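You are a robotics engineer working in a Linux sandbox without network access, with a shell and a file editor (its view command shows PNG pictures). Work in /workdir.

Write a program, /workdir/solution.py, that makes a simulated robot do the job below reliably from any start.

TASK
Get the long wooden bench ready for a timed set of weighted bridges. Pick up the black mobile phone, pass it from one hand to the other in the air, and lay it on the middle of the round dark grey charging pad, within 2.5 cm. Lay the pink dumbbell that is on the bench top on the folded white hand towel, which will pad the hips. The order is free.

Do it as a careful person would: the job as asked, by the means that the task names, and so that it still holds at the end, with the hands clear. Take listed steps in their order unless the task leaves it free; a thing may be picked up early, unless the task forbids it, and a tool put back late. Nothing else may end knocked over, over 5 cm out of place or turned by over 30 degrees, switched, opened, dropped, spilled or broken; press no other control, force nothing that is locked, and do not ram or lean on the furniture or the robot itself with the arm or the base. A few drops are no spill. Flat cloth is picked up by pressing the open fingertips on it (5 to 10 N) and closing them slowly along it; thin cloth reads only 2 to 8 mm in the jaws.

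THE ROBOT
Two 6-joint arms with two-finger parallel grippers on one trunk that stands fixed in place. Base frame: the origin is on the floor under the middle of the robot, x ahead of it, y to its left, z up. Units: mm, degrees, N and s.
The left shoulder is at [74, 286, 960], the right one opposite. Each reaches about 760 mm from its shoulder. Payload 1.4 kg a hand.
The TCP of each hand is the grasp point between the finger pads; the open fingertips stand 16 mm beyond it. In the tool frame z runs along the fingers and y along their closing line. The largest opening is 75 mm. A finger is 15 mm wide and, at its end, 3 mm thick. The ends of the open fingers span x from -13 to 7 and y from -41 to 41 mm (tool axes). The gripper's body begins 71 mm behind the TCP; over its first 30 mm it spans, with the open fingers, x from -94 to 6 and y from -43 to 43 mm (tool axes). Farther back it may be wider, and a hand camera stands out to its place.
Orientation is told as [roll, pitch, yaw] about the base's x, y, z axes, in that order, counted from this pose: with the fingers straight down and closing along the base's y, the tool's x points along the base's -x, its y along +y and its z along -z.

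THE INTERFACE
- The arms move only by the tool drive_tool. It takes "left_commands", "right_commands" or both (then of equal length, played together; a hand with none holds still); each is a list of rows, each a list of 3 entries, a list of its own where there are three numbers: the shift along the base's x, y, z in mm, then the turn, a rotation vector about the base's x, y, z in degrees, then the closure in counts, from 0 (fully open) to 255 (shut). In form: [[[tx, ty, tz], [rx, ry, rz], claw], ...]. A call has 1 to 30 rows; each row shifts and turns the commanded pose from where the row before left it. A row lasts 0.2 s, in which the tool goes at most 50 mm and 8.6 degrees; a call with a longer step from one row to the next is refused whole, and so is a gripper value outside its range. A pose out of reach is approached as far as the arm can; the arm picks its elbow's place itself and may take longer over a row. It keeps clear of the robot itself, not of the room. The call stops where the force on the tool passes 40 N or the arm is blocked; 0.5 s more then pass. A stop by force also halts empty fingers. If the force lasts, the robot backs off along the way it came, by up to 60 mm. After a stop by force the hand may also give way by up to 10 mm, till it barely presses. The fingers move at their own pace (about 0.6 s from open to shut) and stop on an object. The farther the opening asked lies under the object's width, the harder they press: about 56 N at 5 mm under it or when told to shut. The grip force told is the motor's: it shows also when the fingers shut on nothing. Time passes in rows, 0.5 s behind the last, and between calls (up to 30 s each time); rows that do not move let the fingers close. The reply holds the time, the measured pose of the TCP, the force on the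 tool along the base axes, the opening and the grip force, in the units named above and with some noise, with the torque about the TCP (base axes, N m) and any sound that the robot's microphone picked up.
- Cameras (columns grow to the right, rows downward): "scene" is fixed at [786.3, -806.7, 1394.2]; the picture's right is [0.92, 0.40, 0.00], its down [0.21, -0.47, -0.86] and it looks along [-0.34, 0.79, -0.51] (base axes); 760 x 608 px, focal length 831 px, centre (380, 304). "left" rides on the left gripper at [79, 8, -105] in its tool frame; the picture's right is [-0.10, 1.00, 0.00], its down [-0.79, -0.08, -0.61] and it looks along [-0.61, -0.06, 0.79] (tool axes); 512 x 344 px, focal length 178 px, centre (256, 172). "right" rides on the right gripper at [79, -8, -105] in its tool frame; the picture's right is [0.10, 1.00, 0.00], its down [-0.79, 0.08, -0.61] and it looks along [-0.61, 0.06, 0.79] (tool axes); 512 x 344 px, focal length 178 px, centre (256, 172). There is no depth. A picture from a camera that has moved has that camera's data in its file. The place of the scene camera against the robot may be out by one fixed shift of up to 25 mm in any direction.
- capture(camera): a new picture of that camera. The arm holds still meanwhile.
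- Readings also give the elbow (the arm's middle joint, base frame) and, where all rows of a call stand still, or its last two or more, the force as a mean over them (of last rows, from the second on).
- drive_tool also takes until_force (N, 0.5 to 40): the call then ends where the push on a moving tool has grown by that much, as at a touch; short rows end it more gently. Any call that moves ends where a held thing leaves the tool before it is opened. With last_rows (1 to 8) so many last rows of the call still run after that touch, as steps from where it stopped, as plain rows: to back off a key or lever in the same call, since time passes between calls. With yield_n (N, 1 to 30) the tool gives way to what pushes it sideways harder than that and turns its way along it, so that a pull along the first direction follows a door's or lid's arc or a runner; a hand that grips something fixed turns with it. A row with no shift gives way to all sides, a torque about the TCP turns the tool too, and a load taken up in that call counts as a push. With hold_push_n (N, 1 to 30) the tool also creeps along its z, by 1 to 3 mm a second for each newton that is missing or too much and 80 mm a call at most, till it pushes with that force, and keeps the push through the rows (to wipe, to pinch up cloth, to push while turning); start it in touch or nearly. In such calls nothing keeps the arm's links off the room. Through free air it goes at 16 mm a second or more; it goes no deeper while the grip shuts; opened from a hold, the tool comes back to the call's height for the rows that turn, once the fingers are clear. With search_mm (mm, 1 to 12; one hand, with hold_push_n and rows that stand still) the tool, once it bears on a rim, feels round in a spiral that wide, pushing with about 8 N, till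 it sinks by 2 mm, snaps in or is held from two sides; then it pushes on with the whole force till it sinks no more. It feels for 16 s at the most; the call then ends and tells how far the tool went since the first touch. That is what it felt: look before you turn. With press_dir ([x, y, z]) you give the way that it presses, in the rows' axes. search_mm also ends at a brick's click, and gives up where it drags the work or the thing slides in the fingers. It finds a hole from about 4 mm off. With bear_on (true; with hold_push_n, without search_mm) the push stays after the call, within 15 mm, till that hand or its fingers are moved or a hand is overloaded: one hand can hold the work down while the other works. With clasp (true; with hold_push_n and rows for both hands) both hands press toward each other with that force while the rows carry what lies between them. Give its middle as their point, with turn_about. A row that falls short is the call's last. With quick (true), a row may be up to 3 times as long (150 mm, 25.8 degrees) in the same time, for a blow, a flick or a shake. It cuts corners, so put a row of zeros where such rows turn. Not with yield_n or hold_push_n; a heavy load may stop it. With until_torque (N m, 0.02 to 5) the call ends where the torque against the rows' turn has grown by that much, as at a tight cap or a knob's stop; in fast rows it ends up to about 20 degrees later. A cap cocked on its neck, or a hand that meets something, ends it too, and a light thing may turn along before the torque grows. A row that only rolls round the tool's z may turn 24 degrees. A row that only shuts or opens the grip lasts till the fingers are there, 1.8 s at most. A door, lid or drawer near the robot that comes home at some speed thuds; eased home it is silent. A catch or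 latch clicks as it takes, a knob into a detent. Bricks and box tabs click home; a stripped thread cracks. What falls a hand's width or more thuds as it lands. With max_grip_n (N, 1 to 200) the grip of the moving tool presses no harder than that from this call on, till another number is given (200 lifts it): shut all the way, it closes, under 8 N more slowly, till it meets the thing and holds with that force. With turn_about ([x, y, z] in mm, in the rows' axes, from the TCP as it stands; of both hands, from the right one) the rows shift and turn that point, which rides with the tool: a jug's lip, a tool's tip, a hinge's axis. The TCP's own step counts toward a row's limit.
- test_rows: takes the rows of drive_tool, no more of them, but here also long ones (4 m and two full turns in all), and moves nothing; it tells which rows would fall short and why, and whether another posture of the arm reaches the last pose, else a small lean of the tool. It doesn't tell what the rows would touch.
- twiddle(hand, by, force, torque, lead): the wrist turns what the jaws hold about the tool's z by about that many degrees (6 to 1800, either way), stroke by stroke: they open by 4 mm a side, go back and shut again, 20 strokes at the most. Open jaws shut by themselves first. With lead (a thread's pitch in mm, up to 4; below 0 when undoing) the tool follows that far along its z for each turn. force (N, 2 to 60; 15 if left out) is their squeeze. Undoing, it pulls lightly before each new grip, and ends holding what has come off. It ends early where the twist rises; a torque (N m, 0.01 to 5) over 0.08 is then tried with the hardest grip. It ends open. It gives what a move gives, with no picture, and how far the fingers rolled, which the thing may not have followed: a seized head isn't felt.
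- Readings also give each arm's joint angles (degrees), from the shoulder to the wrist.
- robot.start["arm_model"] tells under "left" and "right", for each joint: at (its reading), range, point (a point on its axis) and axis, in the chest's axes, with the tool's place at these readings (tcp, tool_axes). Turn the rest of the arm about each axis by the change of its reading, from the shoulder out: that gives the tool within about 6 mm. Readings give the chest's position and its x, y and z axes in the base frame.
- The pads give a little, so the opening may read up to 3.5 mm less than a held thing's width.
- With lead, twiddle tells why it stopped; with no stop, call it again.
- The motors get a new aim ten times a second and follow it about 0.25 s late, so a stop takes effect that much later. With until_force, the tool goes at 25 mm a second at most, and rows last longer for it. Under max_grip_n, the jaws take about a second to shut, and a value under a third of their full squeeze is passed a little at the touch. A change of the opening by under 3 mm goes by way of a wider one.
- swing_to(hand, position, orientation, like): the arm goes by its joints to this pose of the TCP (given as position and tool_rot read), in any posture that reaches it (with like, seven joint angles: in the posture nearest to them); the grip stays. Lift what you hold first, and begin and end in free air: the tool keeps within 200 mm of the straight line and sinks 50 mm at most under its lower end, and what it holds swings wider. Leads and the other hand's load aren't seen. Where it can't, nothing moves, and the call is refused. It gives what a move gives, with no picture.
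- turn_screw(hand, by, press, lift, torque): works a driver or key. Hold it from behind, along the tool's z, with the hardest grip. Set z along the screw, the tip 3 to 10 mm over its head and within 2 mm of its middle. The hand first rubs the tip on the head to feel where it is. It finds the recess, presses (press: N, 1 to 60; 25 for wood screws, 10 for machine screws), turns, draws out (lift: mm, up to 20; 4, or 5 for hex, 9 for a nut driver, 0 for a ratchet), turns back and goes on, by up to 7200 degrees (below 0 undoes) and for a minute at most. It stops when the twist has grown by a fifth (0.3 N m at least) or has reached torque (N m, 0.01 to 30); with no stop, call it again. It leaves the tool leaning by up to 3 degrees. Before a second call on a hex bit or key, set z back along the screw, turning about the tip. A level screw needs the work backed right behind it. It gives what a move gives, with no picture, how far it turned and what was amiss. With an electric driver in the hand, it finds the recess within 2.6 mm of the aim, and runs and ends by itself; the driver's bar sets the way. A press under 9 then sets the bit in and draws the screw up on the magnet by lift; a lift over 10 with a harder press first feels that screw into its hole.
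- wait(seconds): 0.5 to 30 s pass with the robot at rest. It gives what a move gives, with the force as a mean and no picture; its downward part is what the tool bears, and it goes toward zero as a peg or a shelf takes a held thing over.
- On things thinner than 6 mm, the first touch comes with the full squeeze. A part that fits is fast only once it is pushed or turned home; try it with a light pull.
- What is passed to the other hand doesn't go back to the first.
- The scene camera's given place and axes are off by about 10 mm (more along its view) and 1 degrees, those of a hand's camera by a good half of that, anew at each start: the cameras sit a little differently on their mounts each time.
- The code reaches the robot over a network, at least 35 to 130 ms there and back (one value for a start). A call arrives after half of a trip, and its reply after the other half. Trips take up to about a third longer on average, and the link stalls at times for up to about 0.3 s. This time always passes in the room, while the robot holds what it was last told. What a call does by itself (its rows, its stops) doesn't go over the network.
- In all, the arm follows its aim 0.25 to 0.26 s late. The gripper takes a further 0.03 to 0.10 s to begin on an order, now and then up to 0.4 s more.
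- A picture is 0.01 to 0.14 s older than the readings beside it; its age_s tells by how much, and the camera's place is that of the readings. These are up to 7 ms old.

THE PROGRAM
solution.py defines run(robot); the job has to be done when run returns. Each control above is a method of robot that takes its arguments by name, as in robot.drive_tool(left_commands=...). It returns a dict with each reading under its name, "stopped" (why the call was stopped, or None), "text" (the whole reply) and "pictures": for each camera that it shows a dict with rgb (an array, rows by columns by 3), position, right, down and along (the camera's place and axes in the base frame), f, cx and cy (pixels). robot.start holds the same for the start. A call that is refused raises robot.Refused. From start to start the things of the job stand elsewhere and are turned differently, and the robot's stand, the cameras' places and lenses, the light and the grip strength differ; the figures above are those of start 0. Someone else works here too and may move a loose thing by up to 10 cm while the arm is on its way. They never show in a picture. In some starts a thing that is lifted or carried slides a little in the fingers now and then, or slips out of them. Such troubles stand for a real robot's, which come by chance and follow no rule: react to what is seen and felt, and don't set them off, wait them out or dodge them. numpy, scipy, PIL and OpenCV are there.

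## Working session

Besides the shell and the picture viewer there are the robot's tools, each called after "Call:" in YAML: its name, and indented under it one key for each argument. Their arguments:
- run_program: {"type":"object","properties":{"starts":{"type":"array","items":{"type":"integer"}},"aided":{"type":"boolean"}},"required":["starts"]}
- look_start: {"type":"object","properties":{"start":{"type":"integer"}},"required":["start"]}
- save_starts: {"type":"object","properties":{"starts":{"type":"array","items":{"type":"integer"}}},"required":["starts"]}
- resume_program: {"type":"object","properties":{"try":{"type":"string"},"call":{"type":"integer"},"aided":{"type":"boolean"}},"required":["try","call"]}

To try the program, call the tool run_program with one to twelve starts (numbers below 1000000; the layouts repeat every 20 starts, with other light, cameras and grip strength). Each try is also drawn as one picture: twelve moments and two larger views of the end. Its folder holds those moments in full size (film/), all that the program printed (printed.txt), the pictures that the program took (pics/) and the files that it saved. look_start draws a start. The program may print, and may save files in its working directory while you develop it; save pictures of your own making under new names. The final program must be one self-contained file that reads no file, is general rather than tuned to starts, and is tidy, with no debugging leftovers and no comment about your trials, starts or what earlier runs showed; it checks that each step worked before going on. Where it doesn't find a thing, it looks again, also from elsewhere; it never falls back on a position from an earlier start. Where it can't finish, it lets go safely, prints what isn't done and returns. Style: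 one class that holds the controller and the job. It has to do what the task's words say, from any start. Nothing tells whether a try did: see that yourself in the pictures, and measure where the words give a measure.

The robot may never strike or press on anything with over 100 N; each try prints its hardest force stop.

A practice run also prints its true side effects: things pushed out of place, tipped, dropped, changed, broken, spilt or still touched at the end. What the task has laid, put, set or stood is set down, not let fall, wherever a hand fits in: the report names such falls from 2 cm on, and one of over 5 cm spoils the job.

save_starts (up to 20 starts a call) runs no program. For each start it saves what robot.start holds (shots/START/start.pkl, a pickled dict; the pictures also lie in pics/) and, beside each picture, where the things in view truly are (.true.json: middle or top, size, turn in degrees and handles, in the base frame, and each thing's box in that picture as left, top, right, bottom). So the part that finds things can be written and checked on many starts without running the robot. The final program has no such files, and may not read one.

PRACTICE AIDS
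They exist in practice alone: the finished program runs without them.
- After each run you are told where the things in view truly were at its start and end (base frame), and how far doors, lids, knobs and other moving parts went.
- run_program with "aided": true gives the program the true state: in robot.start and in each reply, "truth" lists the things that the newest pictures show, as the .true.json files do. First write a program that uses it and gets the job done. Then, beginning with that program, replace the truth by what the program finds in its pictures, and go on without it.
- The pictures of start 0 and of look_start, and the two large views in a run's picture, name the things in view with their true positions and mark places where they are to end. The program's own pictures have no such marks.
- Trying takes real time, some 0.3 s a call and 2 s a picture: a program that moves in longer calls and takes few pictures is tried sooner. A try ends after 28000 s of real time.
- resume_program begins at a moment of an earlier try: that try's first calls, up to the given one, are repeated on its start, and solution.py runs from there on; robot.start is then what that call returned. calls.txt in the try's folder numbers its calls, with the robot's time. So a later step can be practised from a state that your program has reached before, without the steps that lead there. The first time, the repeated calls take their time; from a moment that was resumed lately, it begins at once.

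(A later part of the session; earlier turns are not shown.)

Call:
run_program:
  starts: [90213,31400,31401,31402,31403,31404,31405,31406,31407,31408,31409,31410]

```text
start 90213: the program ran to its end; ended at 191 s after 107 calls; force stops 0; side effects: none; picture: runs/022_start90213/film.png
truly, at the start (base frame, mm): mobile phone middle [315.0, -245.0, 785.0], turned 0.0 degrees; charging pad top [580.0, -30.0, 790.0], turned 0.0 degrees; dumbbell middle [290.0, 49.0, 810.0], turned 110.0 degrees; hand towel middle [510.0, 270.0, 791.0]; phone reset key middle [368.0, -231.0, 790.0], slid to -0.0 (shut 0.0, open 1.0); phone start key middle [368.0, -259.0, 790.0], slid to -0.0 (shut 0.0, open 1.0); timer start key middle [585.0, -212.0, 844.0], slid to -0.0 (shut 0.0, open 2.0); timer reset key middle [585.0, -262.0, 844.0], slid to -0.0 (shut 0.0, open 2.0); charging pad middle [580.0, -30.0, 785.0], turned 0.0 degrees; interval timer middle [595.0, -270.0, 811.0], turned -90.0 degrees; timer dial middle [590.0, -320.0, 855.0], turned to -0.0 degrees (shut -45.0, open 45.0); left bench drawer middle [453.0, 150.0, 649.0], slid to 0.0 (shut 0.0, open 360.0); lid middle [750.0, -150.0, 990.0], turned -80.0 degrees
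truly, at the end (base frame, mm): mobile phone middle [583.0, -30.0, 795.0], turned -19.0 degrees; charging pad top [580.0, -30.0, 790.0], turned 0.0 degrees; dumbbell middle [506.0, 261.0, 823.0], turned 100.0 degrees; hand towel middle [510.0, 270.0, 791.0]; trainer plunger middle [560.0, -480.0, 833.0], slid to -0.0 (shut 0.0, open 15.0); finger press trainer middle [560.0, -480.0, 797.0], turned 0.0 degrees; timer dial middle [590.0, -320.0, 855.0], turned to -0.0 degrees (shut -45.0, open 45.0); middle bench drawer middle [453.0, -380.0, 649.0], slid to 0.0 (shut 0.0, open 360.0); timer reset key middle [585.0, -262.0, 844.0], slid to -0.0 (shut 0.0, open 2.0)
truly, parts that move: phone reset key slides from 0 (shut) to 1 (open) mm: -0 at the start, -0 to -0 on the way, -0 at the end; phone start key slides from 0 (shut) to 1 (open) mm: -0 at the start, -0 to -0 on the way, -0 at the end; timer start key slides from 0 (shut) to 2 (open) mm: -0 at the start, -0 to -0 on the way, -0 at the end; timer reset key slides from 0 (shut) to 2 (open) mm: -0 at the start, -0 to -0 on the way, -0 at the end; timer dial turns from -45 (shut) to 45 (open) degrees: -0 at the start, -0 to -0 on the way, -0 at the end; left bench drawer slides from 0 (shut) to 360 (open) mm: 0 at the start, 0 to 0 on the way, 0 at the end; trainer plunger slides from 0 (shut) to 15 (open) mm: -0 at the start, -0 to -0 on the way, -0 at the end; middle bench drawer slides from 0 (shut) to 360 (open) mm: 0 at the start, 0 to 0 on the way, 0 at the end
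Trouble: the dumbbell has moved.
Done.

start 31400: the program ran to its end; ended at 156 s after 90 calls; force stops 0; side effects: none; picture: runs/022_start31400/film.png
truly, at the start (base frame, mm): mobile phone middle [443.0, -282.0, 785.0], turned 0.0 degrees; charging pad top [630.0, -80.0, 790.0], turned 0.0 degrees; dumbbell middle [335.0, -137.0, 810.0], turned -110.0 degrees; hand towel middle [560.0, 220.0, 791.0]; phone start key middle [496.0, -296.0, 790.0], slid to -0.0 (shut 0.0, open 1.0); phone reset key middle [496.0, -268.0, 790.0], slid to -0.0 (shut 0.0, open 1.0); trainer plunger middle [610.0, -530.0, 833.0], slid to -0.0 (shut 0.0, open 15.0); finger press trainer middle [610.0, -530.0, 797.0], turned 0.0 degrees; left bench drawer middle [503.0, 100.0, 649.0], slid to 0.0 (shut 0.0, open 360.0); middle bench drawer middle [503.0, -430.0, 649.0], slid to 0.0 (shut 0.0, open 360.0); timer dial middle [640.0, -370.0, 855.0], turned to -0.0 degrees (shut -45.0, open 45.0); charging pad middle [630.0, -80.0, 785.0], turned 0.0 degrees
truly, at the end (base frame, mm): mobile phone middle [632.0, -79.0, 795.0], turned 146.0 degrees; charging pad top [630.0, -80.0, 790.0], turned 0.0 degrees; dumbbell middle [549.0, 218.0, 823.0], turned -77.0 degrees; hand towel middle [560.0, 220.0, 791.0]; trainer plunger middle [610.0, -530.0, 833.0], slid to -0.0 (shut 0.0, open 15.0); finger press trainer middle [610.0, -530.0, 797.0], turned 0.0 degrees; middle bench drawer middle [503.0, -430.0, 649.0], slid to 0.0 (shut 0.0, open 360.0); timer dial middle [640.0, -370.0, 855.0], turned to -0.0 degrees (shut -45.0, open 45.0)
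truly, parts that move: phone start key slides from 0 (shut) to 1 (open) mm: -0 at the start, -0 to -0 on the way, -0 at the end; phone reset key slides from 0 (shut) to 1 (open) mm: -0 at the start, -0 to -0 on the way, -0 at the end; trainer plunger slides from 0 (shut) to 15 (open) mm: -0 at the start, -0 to -0 on the way, -0 at the end; left bench drawer slides from 0 (shut) to 360 (open) mm: 0 at the start, 0 to 0 on the way, 0 at the end; middle bench drawer slides from 0 (shut) to 360 (open) mm: 0 at the start, 0 to 0 on the way, 0 at the end; timer dial turns from -45 (shut) to 45 (open) degrees: -0 at the start, -0 to -0 on the way, -0 at the end; timer start key slides from 0 (shut) to 2 (open) mm: -0 at the start, -0 to -0 on the way, -0 at the end; timer reset key slides from 0 (shut) to 2 (open) mm: -0 at the start, -0 to -0 on the way, -0 at the end
Done.

start 31401: the program ran to its end; ended at 183 s after 105 calls; force stops 0; side effects: none; picture: runs/022_start31401/film.png
truly, at the start (base frame, mm): mobile phone middle [451.0, -234.0, 785.0], turned 0.0 degrees; charging pad top [580.0, -80.0, 790.0], turned 0.0 degrees; dumbbell middle [373.0, -88.0, 810.0], turned 177.0 degrees; hand towel middle [510.0, 220.0, 791.0]; phone reset key middle [504.0, -220.0, 790.0], slid to -0.0 (shut 0.0, open 1.0); phone start key middle [504.0, -248.0, 790.0], slid to -0.0 (shut 0.0, open 1.0); timer start key middle [585.0, -262.0, 844.0], slid to -0.0 (shut 0.0, open 2.0); timer reset key middle [585.0, -312.0, 844.0], slid to -0.0 (shut 0.0, open 2.0); timer dial middle [590.0, -370.0, 855.0], turned to -0.0 degrees (shut -45.0, open 45.0); interval timer middle [595.0, -320.0, 811.0], turned -90.0 degrees; charging pad middle [580.0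, -80.0, 785.0], turned 0.0 degrees; left bench drawer middle [453.0, 100.0, 649.0], slid to 0.0 (shut 0.0, open 360.0); trainer plunger middle [560.0, -530.0, 833.0], slid to -0.0 (shut 0.0, open 15.0); lid middle [750.0, -200.0, 990.0], turned -80.0 degrees; middle bench drawer middle [453.0, -430.0, 649.0], slid to 0.0 (shut 0.0, open 360.0); finger press trainer middle [560.0, -530.0, 797.0], turned 0.0 degrees
truly, at the end (base frame, mm): mobile phone middle [583.0, -80.0, 795.0], turned 155.0 degrees; charging pad top [580.0, -80.0, 790.0], turned 0.0 degrees; dumbbell middle [512.0, 217.0, 823.0], turned -105.0 degrees; hand towel middle [510.0, 220.0, 791.0]; trainer plunger middle [560.0, -530.0, 833.0], slid to -0.0 (shut 0.0, open 15.0); finger press trainer middle [560.0, -530.0, 797.0], turned 0.0 degrees; timer dial middle [590.0, -370.0, 855.0], turned to -0.0 degrees (shut -45.0, open 45.0); middle bench drawer middle [453.0, -430.0, 649.0], slid to 0.0 (shut 0.0, open 360.0); timer reset key middle [585.0, -312.0, 844.0], slid to -0.0 (shut 0.0, open 2.0); interval timer middle [595.0, -320.0, 811.0], turned -90.0 degrees; timer start key middle [585.0, -262.0, 844.0], slid to -0.0 (shut 0.0, open 2.0)
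truly, parts that move: phone reset key slides from 0 (shut) to 1 (open) mm: -0 at the start, -0 to -0 on the way, -0 at the end; phone start key slides from 0 (shut) to 1 (open) mm: -0 at the start, -0 to -0 on the way, -0 at the end; timer start key slides from 0 (shut) to 2 (open) mm: -0 at the start, -0 to -0 on the way, -0 at the end; timer reset key slides from 0 (shut) to 2 (open) mm: -0 at the start, -0 to -0 on the way, -0 at the end; timer dial turns from -45 (shut) to 45 (open) degrees: -0 at the start, -0 to -0 on the way, -0 at the end; left bench drawer slides from 0 (shut) to 360 (open) mm: 0 at the start, 0 to 0 on the way, 0 at the end; trainer plunger slides from 0 (shut) to 15 (open) mm: -0 at the start, -0 to -0 on the way, -0 at the end; middle bench drawer slides from 0 (shut) to 360 (open) mm: 0 at the start, 0 to 0 on the way, 0 at the end
Trouble: the dumbbell has moved.
Done.

start 31402: the program ran to its end; ended at 201 s after 134 calls; force stops 0; side effects: none; picture: runs/022_start31402/film.png
truly, at the start (base frame, mm): mobile phone middle [550.0, -182.0, 785.0], turned 0.0 degrees; charging pad top [630.0, -80.0, 790.0], turned 0.0 degrees; dumbbell middle [355.0, 37.0, 810.0], turned 62.0 degrees; hand towel middle [560.0, 220.0, 791.0]; left bench drawer middle [503.0, 100.0, 649.0], slid to 0.0 (shut 0.0, open 360.0); finger press trainer middle [610.0, -530.0, 797.0], turned 0.0 degrees; timer dial middle [640.0, -370.0, 855.0], turned to -0.0 degrees (shut -45.0, open 45.0); middle bench drawer middle [503.0, -430.0, 649.0], slid to 0.0 (shut 0.0, open 360.0); timer reset key middle [635.0, -312.0, 844.0], slid to -0.0 (shut 0.0, open 2.0); interval timer middle [645.0, -320.0, 811.0], turned -90.0 degrees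; timer start key middle [635.0, -262.0, 844.0], slid to -0.0 (shut 0.0, open 2.0); charging pad middle [630.0, -80.0, 785.0], turned 0.0 degrees
truly, at the end (base frame, mm): mobile phone middle [637.0, -80.0, 795.0], turned 173.0 degrees; charging pad top [630.0, -80.0, 790.0], turned 0.0 degrees; dumbbell middle [556.0, 209.0, 823.0], turned 108.0 degrees; hand towel middle [560.0, 220.0, 791.0]; trainer plunger middle [610.0, -530.0, 833.0], slid to -0.0 (shut 0.0, open 15.0); finger press trainer middle [610.0, -530.0, 797.0], turned 0.0 degrees; middle bench drawer middle [503.0, -430.0, 649.0], slid to 0.0 (shut 0.0, open 360.0); timer dial middle [640.0, -370.0, 855.0], turned to -0.0 degrees (shut -45.0, open 45.0); timer reset key middle [635.0, -312.0, 844.0], slid to -0.0 (shut 0.0, open 2.0)
truly, parts that move: left bench drawer slides from 0 (shut) to 360 (open) mm: 0 at the start, 0 to 0 on the way, 0 at the end; timer dial turns from -45 (shut) to 45 (open) degrees: -0 at the start, -0 to -0 on the way, -0 at the end; middle bench drawer slides from 0 (shut) to 360 (open) mm: 0 at the start, 0 to 0 on the way, 0 at the end; timer reset key slides from 0 (shut) to 2 (open) mm: -0 at the start, -0 to -0 on the way, -0 at the end; timer start key slides from 0 (shut) to 2 (open) mm: -0 at the start, -0 to -0 on the way, -0 at the end; phone reset key slides from 0 (shut) to 1 (open) mm: -0 at the start, -0 to -0 on the way, -0 at the end; phone start key slides from 0 (shut) to 1 (open) mm: -0 at the start, -0 to -0 on the way, -0 at the end; trainer plunger slides from 0 (shut) to 15 (open) mm: -0 at the start, -0 to -0 on the way, -0 at the end
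Trouble: the phone has moved.
Done.

start 31403: the program ran to its end; ended at 170 s after 98 calls; force stops 0; side effects: none; picture: runs/022_start31403/film.png
truly, at the start (base frame, mm): mobile phone middle [442.0, -162.0, 785.0], turned 0.0 degrees; charging pad top [630.0, -30.0, 790.0], turned 0.0 degrees; dumbbell middle [376.0, -19.0, 810.0], turned -156.0 degrees; hand towel middle [560.0, 270.0, 791.0]; trainer plunger middle [610.0, -480.0, 833.0], slid to -0.0 (shut 0.0, open 15.0); finger press trainer middle [610.0, -480.0, 797.0], turned 0.0 degrees; phone start key middle [495.0, -176.0, 790.0], slid to -0.0 (shut 0.0, open 1.0); timer dial middle [640.0, -320.0, 855.0], turned to -0.0 degrees (shut -45.0, open 45.0); middle bench drawer middle [503.0, -380.0, 649.0], slid to 0.0 (shut 0.0, open 360.0); phone reset key middle [495.0, -148.0, 790.0], slid to -0.0 (shut 0.0, open 1.0)
truly, at the end (base frame, mm): mobile phone middle [632.0, -29.0, 795.0], turned 169.0 degrees; charging pad top [630.0, -30.0, 790.0], turned 0.0 degrees; dumbbell middle [565.0, 278.0, 823.0], turned -103.0 degrees; hand towel middle [560.0, 270.0, 791.0]; trainer plunger middle [610.0, -480.0, 833.0], slid to -0.0 (shut 0.0, open 15.0); finger press trainer middle [610.0, -480.0, 797.0], turned 0.0 degrees
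truly, parts that move: trainer plunger slides from 0 (shut) to 15 (open) mm: -0 at the start, -0 to -0 on the way, -0 at the end; phone start key slides from 0 (shut) to 1 (open) mm: -0 at the start, -0 to -0 on the way, -0 at the end; timer dial turns from -45 (shut) to 45 (open) degrees: -0 at the start, -0 to -0 on the way, -0 at the end; middle bench drawer slides from 0 (shut) to 360 (open) mm: 0 at the start, 0 to 0 on the way, 0 at the end; phone reset key slides from 0 (shut) to 1 (open) mm: -0 at the start, -0 to -0 on the way, -0 at the end; timer start key slides from 0 (shut) to 2 (open) mm: -0 at the start, -0 to -0 on the way, -0 at the end; timer reset key slides from 0 (shut) to 2 (open) mm: -0 at the start, -0 to -0 on the way, -0 at the end; left bench drawer slides from 0 (shut) to 360 (open) mm: 0 at the start, 0 to 0 on the way, 0 at the end
Done.

start 31404: the program ran to its end; ended at 195 s after 129 calls; force stops 0; side effects: none; picture: runs/022_start31404/film.png
truly, at the start (base frame, mm): mobile phone middle [392.0, -205.0, 785.0], turned 0.0 degrees; charging pad top [630.0, 20.0, 790.0], turned 0.0 degrees; dumbbell middle [424.0, 24.0, 810.0], turned 25.0 degrees; hand towel middle [560.0, 320.0, 791.0]; phone start key middle [445.0, -219.0, 790.0], slid to -0.0 (shut 0.0, open 1.0); phone reset key middle [445.0, -191.0, 790.0], slid to -0.0 (shut 0.0, open 1.0); trainer plunger middle [610.0, -430.0, 833.0], slid to -0.0 (shut 0.0, open 15.0); finger press trainer middle [610.0, -430.0, 797.0], turned 0.0 degrees; left bench drawer middle [503.0, 200.0, 649.0], slid to 0.0 (shut 0.0, open 360.0); charging pad middle [630.0, 20.0, 785.0], turned 0.0 degrees; timer dial middle [640.0, -270.0, 855.0], turned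 to -0.0 degrees (shut -45.0, open 45.0); middle bench drawer middle [503.0, -330.0, 649.0], slid to 0.0 (shut 0.0, open 360.0)
truly, at the end (base frame, mm): mobile phone middle [634.0, 17.0, 795.0], turned 155.0 degrees; charging pad top [630.0, 20.0, 790.0], turned 0.0 degrees; dumbbell middle [560.0, 308.0, 823.0], turned 79.0 degrees; hand towel middle [560.0, 320.0, 791.0]; trainer plunger middle [610.0, -430.0, 833.0], slid to -0.0 (shut 0.0, open 15.0); finger press trainer middle [610.0, -430.0, 797.0], turned 0.0 degrees
truly, parts that move: phone start key slides from 0 (shut) to 1 (open) mm: -0 at the start, -0 to -0 on the way, -0 at the end; phone reset key slides from 0 (shut) to 1 (open) mm: -0 at the start, -0 to -0 on the way, -0 at the end; trainer plunger slides from 0 (shut) to 15 (open) mm: -0 at the start, -0 to -0 on the way, -0 at the end; left bench drawer slides from 0 (shut) to 360 (open) mm: 0 at the start, 0 to 0 on the way, 0 at the end; timer dial turns from -45 (shut) to 45 (open) degrees: -0 at the start, -0 to -0 on the way, -0 at the end; middle bench drawer slides from 0 (shut) to 360 (open) mm: 0 at the start, 0 to 0 on the way, 0 at the end; timer start key slides from 0 (shut) to 2 (open) mm: -0 at the start, -0 to -0 on the way, -0 at the end; timer reset key slides from 0 (shut) to 2 (open) mm: -0 at the start, -0 to -0 on the way, -0 at the end
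Trouble: stopped in row 9 (left hand): the held thing left the tool; the commanded pose is now the measured one.
Done.

start 31405: the program ran to its end; ended at 249 s after 149 calls; force stops 0; side effects: none; picture: runs/022_start31405/film.png
truly, at the start (base frame, mm): mobile phone middle [349.0, -167.0, 785.0], turned 0.0 degrees; charging pad top [630.0, -80.0, 790.0], turned 0.0 degrees; dumbbell middle [514.0, -114.0, 810.0], turned 98.0 degrees; hand towel middle [560.0, 220.0, 791.0]; phone reset key middle [402.0, -153.0, 790.0], slid to -0.0 (shut 0.0, open 1.0); phone start key middle [402.0, -181.0, 790.0], slid to -0.0 (shut 0.0, open 1.0); timer start key middle [635.0, -262.0, 844.0], slid to -0.0 (shut 0.0, open 2.0); charging pad middle [630.0, -80.0, 785.0], turned 0.0 degrees; left bench drawer middle [503.0, 100.0, 649.0], slid to 0.0 (shut 0.0, open 360.0); interval timer middle [645.0, -320.0, 811.0], turned -90.0 degrees; timer dial middle [640.0, -370.0, 855.0], turned to -0.0 degrees (shut -45.0, open 45.0)
truly, at the end (base frame, mm): mobile phone middle [631.0, -82.0, 795.0], turned 170.0 degrees; charging pad top [630.0, -80.0, 790.0], turned 0.0 degrees; dumbbell middle [561.0, 212.0, 823.0], turned 102.0 degrees; hand towel middle [560.0, 220.0, 791.0]; finger press trainer middle [610.0, -530.0, 797.0], turned 0.0 degrees; middle bench drawer middle [503.0, -430.0, 649.0], slid to 0.0 (shut 0.0, open 360.0); timer dial middle [640.0, -370.0, 855.0], turned to -0.0 degrees (shut -45.0, open 45.0); timer reset key middle [635.0, -312.0, 844.0], slid to -0.0 (shut 0.0, open 2.0)
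truly, parts that move: phone reset key slides from 0 (shut) to 1 (open) mm: -0 at the start, -0 to -0 on the way, -0 at the end; phone start key slides from 0 (shut) to 1 (open) mm: -0 at the start, -0 to -0 on the way, -0 at the end; timer start key slides from 0 (shut) to 2 (open) mm: -0 at the start, -0 to -0 on the way, -0 at the end; left bench drawer slides from 0 (shut) to 360 (open) mm: 0 at the start, 0 to 0 on the way, 0 at the end; timer dial turns from -45 (shut) to 45 (open) degrees: -0 at the start, -0 to -0 on the way, -0 at the end; trainer plunger slides from 0 (shut) to 15 (open) mm: -0 at the start, -0 to -0 on the way, -0 at the end; middle bench drawer slides from 0 (shut) to 360 (open) mm: 0 at the start, 0 to 0 on the way, 0 at the end; timer reset key slides from 0 (shut) to 2 (open) mm: -0 at the start, -0 to -0 on the way, -0 at the end
Trouble: stopped in row 8 (left hand): the held thing left the tool; the commanded pose is now the measured one.
Done.

start 31406: the program ran to its end; ended at 218 s after 140 calls; force stops 0; side effects: none; picture: runs/022_start31406/film.png
truly, at the start (base frame, mm): mobile phone middle [307.0, -198.0, 785.0], turned 0.0 degrees; charging pad top [580.0, -30.0, 790.0], turned 0.0 degrees; dumbbell middle [406.0, -8.0, 810.0], turned -10.0 degrees; hand towel middle [510.0, 270.0, 791.0]; phone start key middle [360.0, -212.0, 790.0], slid to -0.0 (shut 0.0, open 1.0); trainer plunger middle [560.0, -480.0, 833.0], slid to -0.0 (shut 0.0, open 15.0); phone reset key middle [360.0, -184.0, 790.0], slid to -0.0 (shut 0.0, open 1.0); finger press trainer middle [560.0, -480.0, 797.0], turned 0.0 degrees; left bench drawer middle [453.0, 150.0, 649.0], slid to 0.0 (shut 0.0, open 360.0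); timer dial middle [590.0, -320.0, 855.0], turned to -0.0 degrees (shut -45.0, open 45.0); charging pad middle [580.0, -30.0, 785.0], turned 0.0 degrees; timer reset key middle [585.0, -262.0, 844.0], slid to -0.0 (shut 0.0, open 2.0); middle bench drawer middle [453.0, -380.0, 649.0], slid to 0.0 (shut 0.0, open 360.0); interval timer middle [595.0, -270.0, 811.0], turned -90.0 degrees; timer start key middle [585.0, -212.0, 844.0], slid to -0.0 (shut 0.0, open 2.0)
truly, at the end (base frame, mm): mobile phone middle [584.0, -31.0, 795.0], turned -8.0 degrees; charging pad top [580.0, -30.0, 790.0], turned 0.0 degrees; dumbbell middle [504.0, 295.0, 823.0], turned -75.0 degrees; hand towel middle [512.0, 269.0, 791.0]; trainer plunger middle [560.0, -480.0, 833.0], slid to -0.0 (shut 0.0, open 15.0); finger press trainer middle [560.0, -480.0, 797.0], turned 0.0 degrees; timer dial middle [590.0, -320.0, 855.0], turned to -0.0 degrees (shut -45.0, open 45.0); middle bench drawer middle [453.0, -380.0, 649.0], slid to 0.0 (shut 0.0, open 360.0); timer reset key middle [585.0, -262.0, 844.0], slid to -0.0 (shut 0.0, open 2.0)
truly, parts that move: phone start key slides from 0 (shut) to 1 (open) mm: -0 at the start, -0 to -0 on the way, -0 at the end; trainer plunger slides from 0 (shut) to 15 (open) mm: -0 at the start, -0 to -0 on the way, -0 at the end; phone reset key slides from 0 (shut) to 1 (open) mm: -0 at the start, -0 to -0 on the way, -0 at the end; left bench drawer slides from 0 (shut) to 360 (open) mm: 0 at the start, 0 to 0 on the way, 0 at the end; timer dial turns from -45 (shut) to 45 (open) degrees: -0 at the start, -0 to -0 on the way, -0 at the end; timer reset key slides from 0 (shut) to 2 (open) mm: -0 at the start, -0 to -0 on the way, -0 at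 the end; middle bench drawer slides from 0 (shut) to 360 (open) mm: 0 at the start, 0 to 0 on the way, 0 at the end; timer start key slides from 0 (shut) to 2 (open) mm: -0 at the start, -0 to -0 on the way, -0 at the end
Done.

start 31407: the program ran to its end; ended at 254 s after 125 calls; force stops 0; side effects: none; picture: runs/022_start31407/film.png
truly, at the start (base frame, mm): mobile phone middle [419.0, 57.0, 785.0], turned 45.0 degrees; charging pad top [502.0, 318.0, 790.0], turned 45.0 degrees; dumbbell middle [279.0, 199.0, 810.0], turned 137.0 degrees; hand towel middle [240.0, 481.0, 791.0]; charging pad middle [502.0, 318.0, 785.0], turned 45.0 degrees; phone reset key middle [447.0, 104.0, 790.0], slid to -0.0 (shut 0.0, open 1.0); left bench drawer middle [285.0, 356.0, 649.0], slid to 0.0 (shut 0.0, open 360.0); phone start key middle [466.0, 84.0, 790.0], slid to -0.0 (shut 0.0, open 1.0); timer start key middle [634.0, 193.0, 844.0], slid to -0.0 (shut 0.0, open 2.0); lid middle [707.0, 354.0, 990.0], turned -35.0 degrees
truly, at the end (base frame, mm): mobile phone middle [505.0, 317.0, 795.0], turned -150.0 degrees; charging pad top [502.0, 318.0, 790.0], turned 45.0 degrees; dumbbell middle [234.0, 473.0, 823.0], turned -62.0 degrees; hand towel middle [240.0, 481.0, 791.0]; phone reset key middle [466.0, 278.0, 800.0], slid to -0.0 (shut 0.0, open 1.0); phone start key middle [452.0, 302.0, 800.0], slid to -0.0 (shut 0.0, open 1.0); charging pad middle [502.0, 318.0, 785.0], turned 45.0 degrees; timer start key middle [634.0, 193.0, 844.0], slid to -0.0 (shut 0.0, open 2.0); timer reset key middle [670.0, 158.0, 844.0], slid to -0.0 (shut 0.0, open 2.0); interval timer middle [682.0, 159.0, 811.0], turned -45.0 degrees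; timer dial middle [714.0, 120.0, 855.0], turned to -0.0 degrees (shut -45.0, open 45.0); lid middle [707.0, 354.0, 990.0], turned -35.0 degrees
truly, parts that move: phone reset key slides from 0 (shut) to 1 (open) mm: -0 at the start, -0 to -0 on the way, -0 at the end; left bench drawer slides from 0 (shut) to 360 (open) mm: 0 at the start, 0 to 0 on the way, 0 at the end; phone start key slides from 0 (shut) to 1 (open) mm: -0 at the start, -0 to -0 on the way, -0 at the end; timer start key slides from 0 (shut) to 2 (open) mm: -0 at the start, -0 to -0 on the way, -0 at the end; timer reset key slides from 0 (shut) to 2 (open) mm: -0 at the start, -0 to -0 on the way, -0 at the end; timer dial turns from -45 (shut) to 45 (open) degrees: -0 at the start, -0 to -0 on the way, -0 at the end; middle bench drawer slides from 0 (shut) to 360 (open) mm: 0 at the start, 0 to 0 on the way, 0 at the end; trainer plunger slides from 0 (shut) to 15 (open) mm: -0 at the start, -0 to -0 on the way, -0 at the end
Done.

start 31408: the program ran to its end; ended at 225 s after 134 calls; force stops 0; side effects: none; picture: runs/022_start31408/film.png
truly, at the start (base frame, mm): mobile phone middle [294.0, -104.0, 785.0], turned 0.0 degrees; charging pad top [580.0, -30.0, 790.0], turned 0.0 degrees; dumbbell middle [329.0, 55.0, 810.0], turned 100.0 degrees; hand towel middle [510.0, 270.0, 791.0]; phone start key middle [347.0, -118.0, 790.0], slid to -0.0 (shut 0.0, open 1.0); phone reset key middle [347.0, -90.0, 790.0], slid to -0.0 (shut 0.0, open 1.0); timer start key middle [585.0, -212.0, 844.0], slid to -0.0 (shut 0.0, open 2.0); timer reset key middle [585.0, -262.0, 844.0], slid to -0.0 (shut 0.0, open 2.0); charging pad middle [580.0, -30.0, 785.0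], turned 0.0 degrees; interval timer middle [595.0, -270.0, 811.0], turned -90.0 degrees; timer dial middle [590.0, -320.0, 855.0], turned to -0.0 degrees (shut -45.0, open 45.0); left bench drawer middle [453.0, 150.0, 649.0], slid to 0.0 (shut 0.0, open 360.0); lid middle [750.0, -150.0, 990.0], turned -80.0 degrees
truly, at the end (base frame, mm): mobile phone middle [584.0, -31.0, 795.0], turned 158.0 degrees; charging pad top [580.0, -30.0, 790.0], turned 0.0 degrees; dumbbell middle [514.0, 266.0, 823.0], turned 104.0 degrees; hand towel middle [510.0, 270.0, 791.0]; trainer plunger middle [560.0, -480.0, 833.0], slid to -0.0 (shut 0.0, open 15.0); finger press trainer middle [560.0, -480.0, 797.0], turned 0.0 degrees; timer dial middle [590.0, -320.0, 855.0], turned to -0.0 degrees (shut -45.0, open 45.0); middle bench drawer middle [453.0, -380.0, 649.0], slid to 0.0 (shut 0.0, open 360.0)
truly, parts that move: phone start key slides from 0 (shut) to 1 (open) mm: -0 at the start, -0 to -0 on the way, -0 at the end; phone reset key slides from 0 (shut) to 1 (open) mm: -0 at the start, -0 to -0 on the way, -0 at the end; timer start key slides from 0 (shut) to 2 (open) mm: -0 at the start, -0 to -0 on the way, -0 at the end; timer reset key slides from 0 (shut) to 2 (open) mm: -0 at the start, -0 to -0 on the way, -0 at the end; timer dial turns from -45 (shut) to 45 (open) degrees: -0 at the start, -0 to -0 on the way, -0 at the end; left bench drawer slides from 0 (shut) to 360 (open) mm: 0 at the start, 0 to 0 on the way, 0 at the end; trainer plunger slides from 0 (shut) to 15 (open) mm: -0 at the start, -0 to -0 on the way, -0 at the end; middle bench drawer slides from 0 (shut) to 360 (open) mm: 0 at the start, 0 to 0 on the way, 0 at the end
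Trouble: stopped in row 6 (right hand): the held thing left the tool; the commanded pose is now the measured one.
Done.

start 31409: the program ran to its end; ended at 161 s after 98 calls; force stops 0; side effects: none; picture: runs/022_start31409/film.png
truly, at the start (base frame, mm): mobile phone middle [436.0, -231.0, 785.0], turned 0.0 degrees; charging pad top [630.0, -80.0, 790.0], turned 0.0 degrees; dumbbell middle [433.0, -55.0, 810.0], turned -7.0 degrees; hand towel middle [560.0, 220.0, 791.0]; phone start key middle [489.0, -245.0, 790.0], slid to -0.0 (shut 0.0, open 1.0); trainer plunger middle [610.0, -530.0, 833.0], slid to -0.0 (shut 0.0, open 15.0); phone reset key middle [489.0, -217.0, 790.0], slid to -0.0 (shut 0.0, open 1.0); finger press trainer middle [610.0, -530.0, 797.0], turned 0.0 degrees; left bench drawer middle [503.0, 100.0, 649.0], slid to 0.0 (shut 0.0, open 360.0); timer dial middle [640.0, -370.0, 855.0], turned to -0.0 degrees (shut -45.0, open 45.0); middle bench drawer middle [503.0, -430.0, 649.0], slid to 0.0 (shut 0.0, open 360.0); timer reset key middle [635.0, -312.0, 844.0], slid to -0.0 (shut 0.0, open 2.0)
truly, at the end (base frame, mm): mobile phone middle [634.0, -81.0, 795.0], turned 147.0 degrees; charging pad top [630.0, -80.0, 790.0], turned 0.0 degrees; dumbbell middle [550.0, 209.0, 823.0], turned -60.0 degrees; hand towel middle [560.0, 220.0, 791.0]; trainer plunger middle [610.0, -530.0, 833.0], slid to -0.0 (shut 0.0, open 15.0); finger press trainer middle [610.0, -530.0, 797.0], turned 0.0 degrees; middle bench drawer middle [503.0, -430.0, 649.0], slid to 0.0 (shut 0.0, open 360.0); timer dial middle [640.0, -370.0, 855.0], turned to -0.0 degrees (shut -45.0, open 45.0)
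truly, parts that move: phone start key slides from 0 (shut) to 1 (open) mm: -0 at the start, -0 to -0 on the way, -0 at the end; trainer plunger slides from 0 (shut) to 15 (open) mm: -0 at the start, -0 to -0 on the way, -0 at the end; phone reset key slides from 0 (shut) to 1 (open) mm: -0 at the start, -0 to -0 on the way, -0 at the end; left bench drawer slides from 0 (shut) to 360 (open) mm: 0 at the start, 0 to 0 on the way, 0 at the end; timer dial turns from -45 (shut) to 45 (open) degrees: -0 at the start, -0 to -0 on the way, -0 at the end; middle bench drawer slides from 0 (shut) to 360 (open) mm: 0 at the start, 0 to 0 on the way, 0 at the end; timer reset key slides from 0 (shut) to 2 (open) mm: -0 at the start, -0 to -0 on the way, -0 at the end; timer start key slides from 0 (shut) to 2 (open) mm: -0 at the start, -0 to -0 on the way, -0 at the end
Done.

start 31410: the program ran to its end; ended at 200 s after 123 calls; force stops 0; side effects: none; picture: runs/022_start31410/film.png
truly, at the start (base frame, mm): mobile phone middle [494.0, -138.0, 785.0], turned 0.0 degrees; charging pad top [630.0, -30.0, 790.0], turned 0.0 degrees; dumbbell middle [357.0, -11.0, 810.0], turned -80.0 degrees; hand towel middle [560.0, 270.0, 791.0]; trainer plunger middle [610.0, -480.0, 833.0], slid to -0.0 (shut 0.0, open 15.0); finger press trainer middle [610.0, -480.0, 797.0], turned 0.0 degrees; left bench drawer middle [503.0, 150.0, 649.0], slid to 0.0 (shut 0.0, open 360.0); timer dial middle [640.0, -320.0, 855.0], turned to -0.0 degrees (shut -45.0, open 45.0); middle bench drawer middle [503.0, -380.0, 649.0], slid to 0.0 (shut 0.0, open 360.0); phone reset key middle [547.0, -124.0, 790.0], slid to -0.0 (shut 0.0, open 1.0); timer reset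 key middle [635.0, -262.0, 844.0], slid to -0.0 (shut 0.0, open 2.0); charging pad middle [630.0, -30.0, 785.0], turned 0.0 degrees
truly, at the end (base frame, mm): mobile phone middle [633.0, -29.0, 795.0], turned 156.0 degrees; charging pad top [630.0, -30.0, 790.0], turned 0.0 degrees; dumbbell middle [564.0, 264.0, 823.0], turned 2.0 degrees; hand towel middle [560.0, 270.0, 791.0]; trainer plunger middle [610.0, -480.0, 833.0], slid to -0.0 (shut 0.0, open 15.0); finger press trainer middle [610.0, -480.0, 797.0], turned 0.0 degrees; middle bench drawer middle [503.0, -380.0, 649.0], slid to 0.0 (shut 0.0, open 360.0)
truly, parts that move: trainer plunger slides from 0 (shut) to 15 (open) mm: -0 at the start, -0 to -0 on the way, -0 at the end; left bench drawer slides from 0 (shut) to 360 (open) mm: 0 at the start, 0 to 0 on the way, 0 at the end; timer dial turns from -45 (shut) to 45 (open) degrees: -0 at the start, -0 to -0 on the way, -0 at the end; middle bench drawer slides from 0 (shut) to 360 (open) mm: 0 at the start, 0 to 0 on the way, 0 at the end; phone reset key slides from 0 (shut) to 1 (open) mm: -0 at the start, -0 to -0 on the way, -0 at the end; timer reset key slides from 0 (shut) to 2 (open) mm: -0 at the start, -0 to -0 on the way, -0 at the end; phone start key slides from 0 (shut) to 1 (open) mm: -0 at the start, -0 to -0 on the way, -0 at the end; timer start key slides from 0 (shut) to 2 (open) mm: -0 at the start, -0 to -0 on the way, -0 at the end
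Trouble: stopped in row 10 (right hand): the held thing left the tool; the commanded pose is now the measured one.
Done.
```

```bash
cd /workdir/dev; export OMP_NUM_THREADS=1; cat passes.py; python3 passes.py 022; ls -la /workdir/out/passes_022*
```

```text
import sys,glob,os,cv2,json,numpy as np
tiles=[]
for f in sorted(glob.glob(f'/workdir/runs/{sys.argv[1]}_*')):
    pics=sorted(glob.glob(f+'/pics/*.png'));pics=[p for p in pics if not p.endswith('scene.png')]
    last=pics[-1].split('_')[-1];i=max(k for k,p in enumerate(pics) if not p.endswith(last))
    p=pics[i+4];im=cv2.resize(cv2.imread(p)[:260,70:450],(304,208),interpolation=cv2.INTER_AREA)
    cv2.putText(im,f.split('start')[-1]+' '+os.path.basename(p)[:-4],(4,16),0,.5,(255,255,255),1);tiles.append(im)
while len(tiles)%4: tiles.append(0*tiles[0])
cv2.imwrite(f'/workdir/out/passes_{sys.argv[1]}.png',np.vstack([np.hstack(tiles[k:k+4]) for k in range(0,len(tiles),4)]))
-rw-r--r-- 1 agent agent 1045965 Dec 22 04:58 /workdir/out/passes_022.png
```

View /workdir/out/passes_022.png

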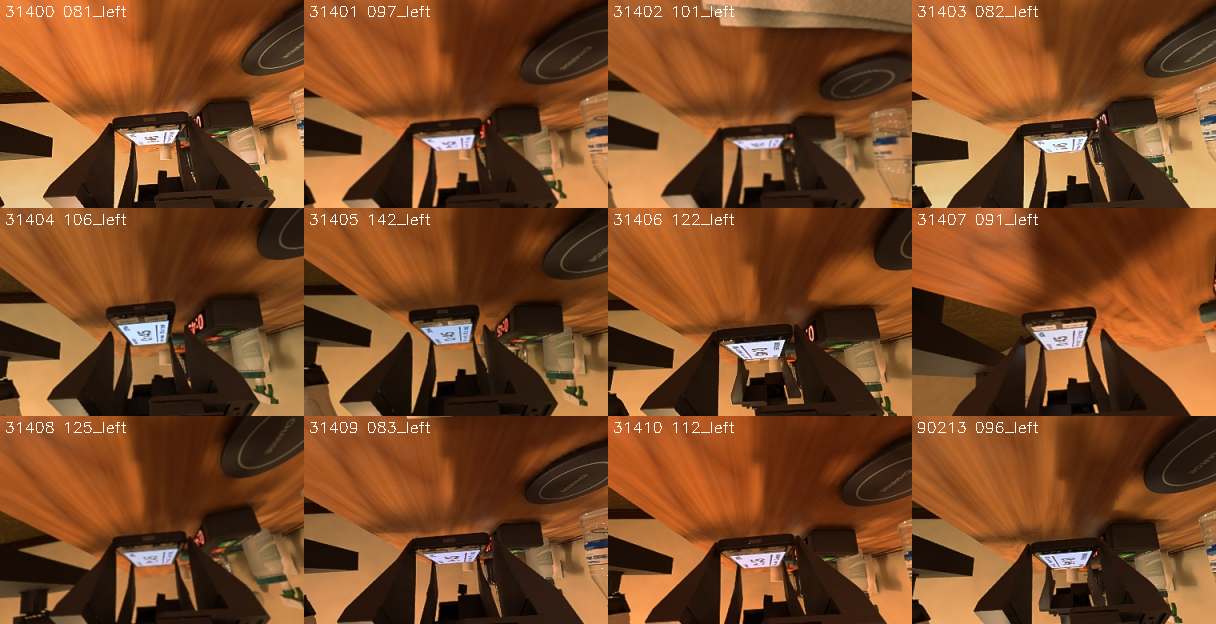

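View /workdir/runs/022_start31406/film.png

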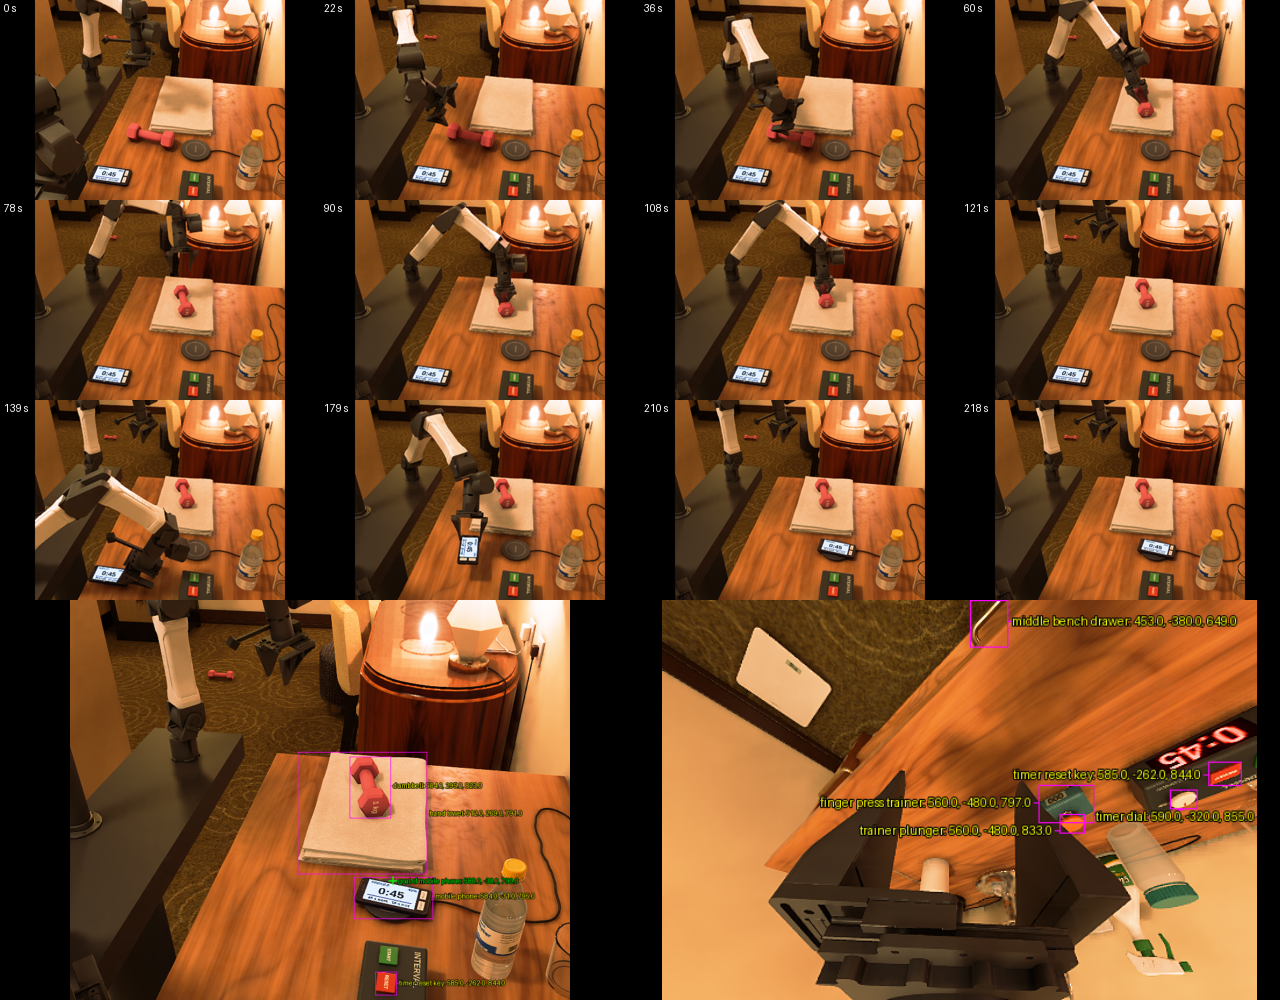

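```bash
cd /workdir/runs; for s in 31404 31405 31408 31410; do echo == $s; grep -n -i "left the tool" -B1 022_start$s/calls.txt | cut -c1-260 | head -4; done; head -c 900 022_start31404/calls.txt; ls 022_start31404
```

```text
== 31404
== 31405
== 31408
== 31410
1 5.5 s drive_tool
2 7.8 s drive_tool
3 7.9 s capture
4 15.6 s drive_tool
5 15.7 s capture
6 17.8 s capture
7 21.5 s drive_tool
8 21.5 s capture
9 23.8 s drive_tool
10 23.9 s capture
11 25.5 s drive_tool
12 25.5 s capture
13 27.6 s drive_tool
14 28.9 s drive_tool
15 30.3 s drive_tool
16 33.1 s drive_tool
17 34.4 s drive_tool
18 38.6 s drive_tool
19 39.6 s drive_tool
20 39.6 s capture
21 50.2 s drive_tool
22 50.2 s capture
23 50.3 s capture
24 56.8 s drive_tool
25 56.9 s capture
26 58.7 s drive_tool
27 59.5 s drive_tool
28 59.5 s capture
29 61.1 s drive_tool
30 61.2 s capture
31 63.2 s drive_tool
32 64.5 s drive_tool
33 65.9 s drive_tool
34 68.2 s drive_tool
35 69.2 s drive_tool
36 73.6 s drive_tool
37 75.4 s drive_tool
38 76.3 s drive_tool
39 77.1 s drive_tool
40 77.8 s drive_tool
41 78.6 s drive_tool
42 79.3 s drive_tool
43 80.1 s drive_tool
44 80.8 s drive_tool
45 81.6 s drive_tool
46 calls.txt
film
film.png
pics
printed.txt
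solution.py
```

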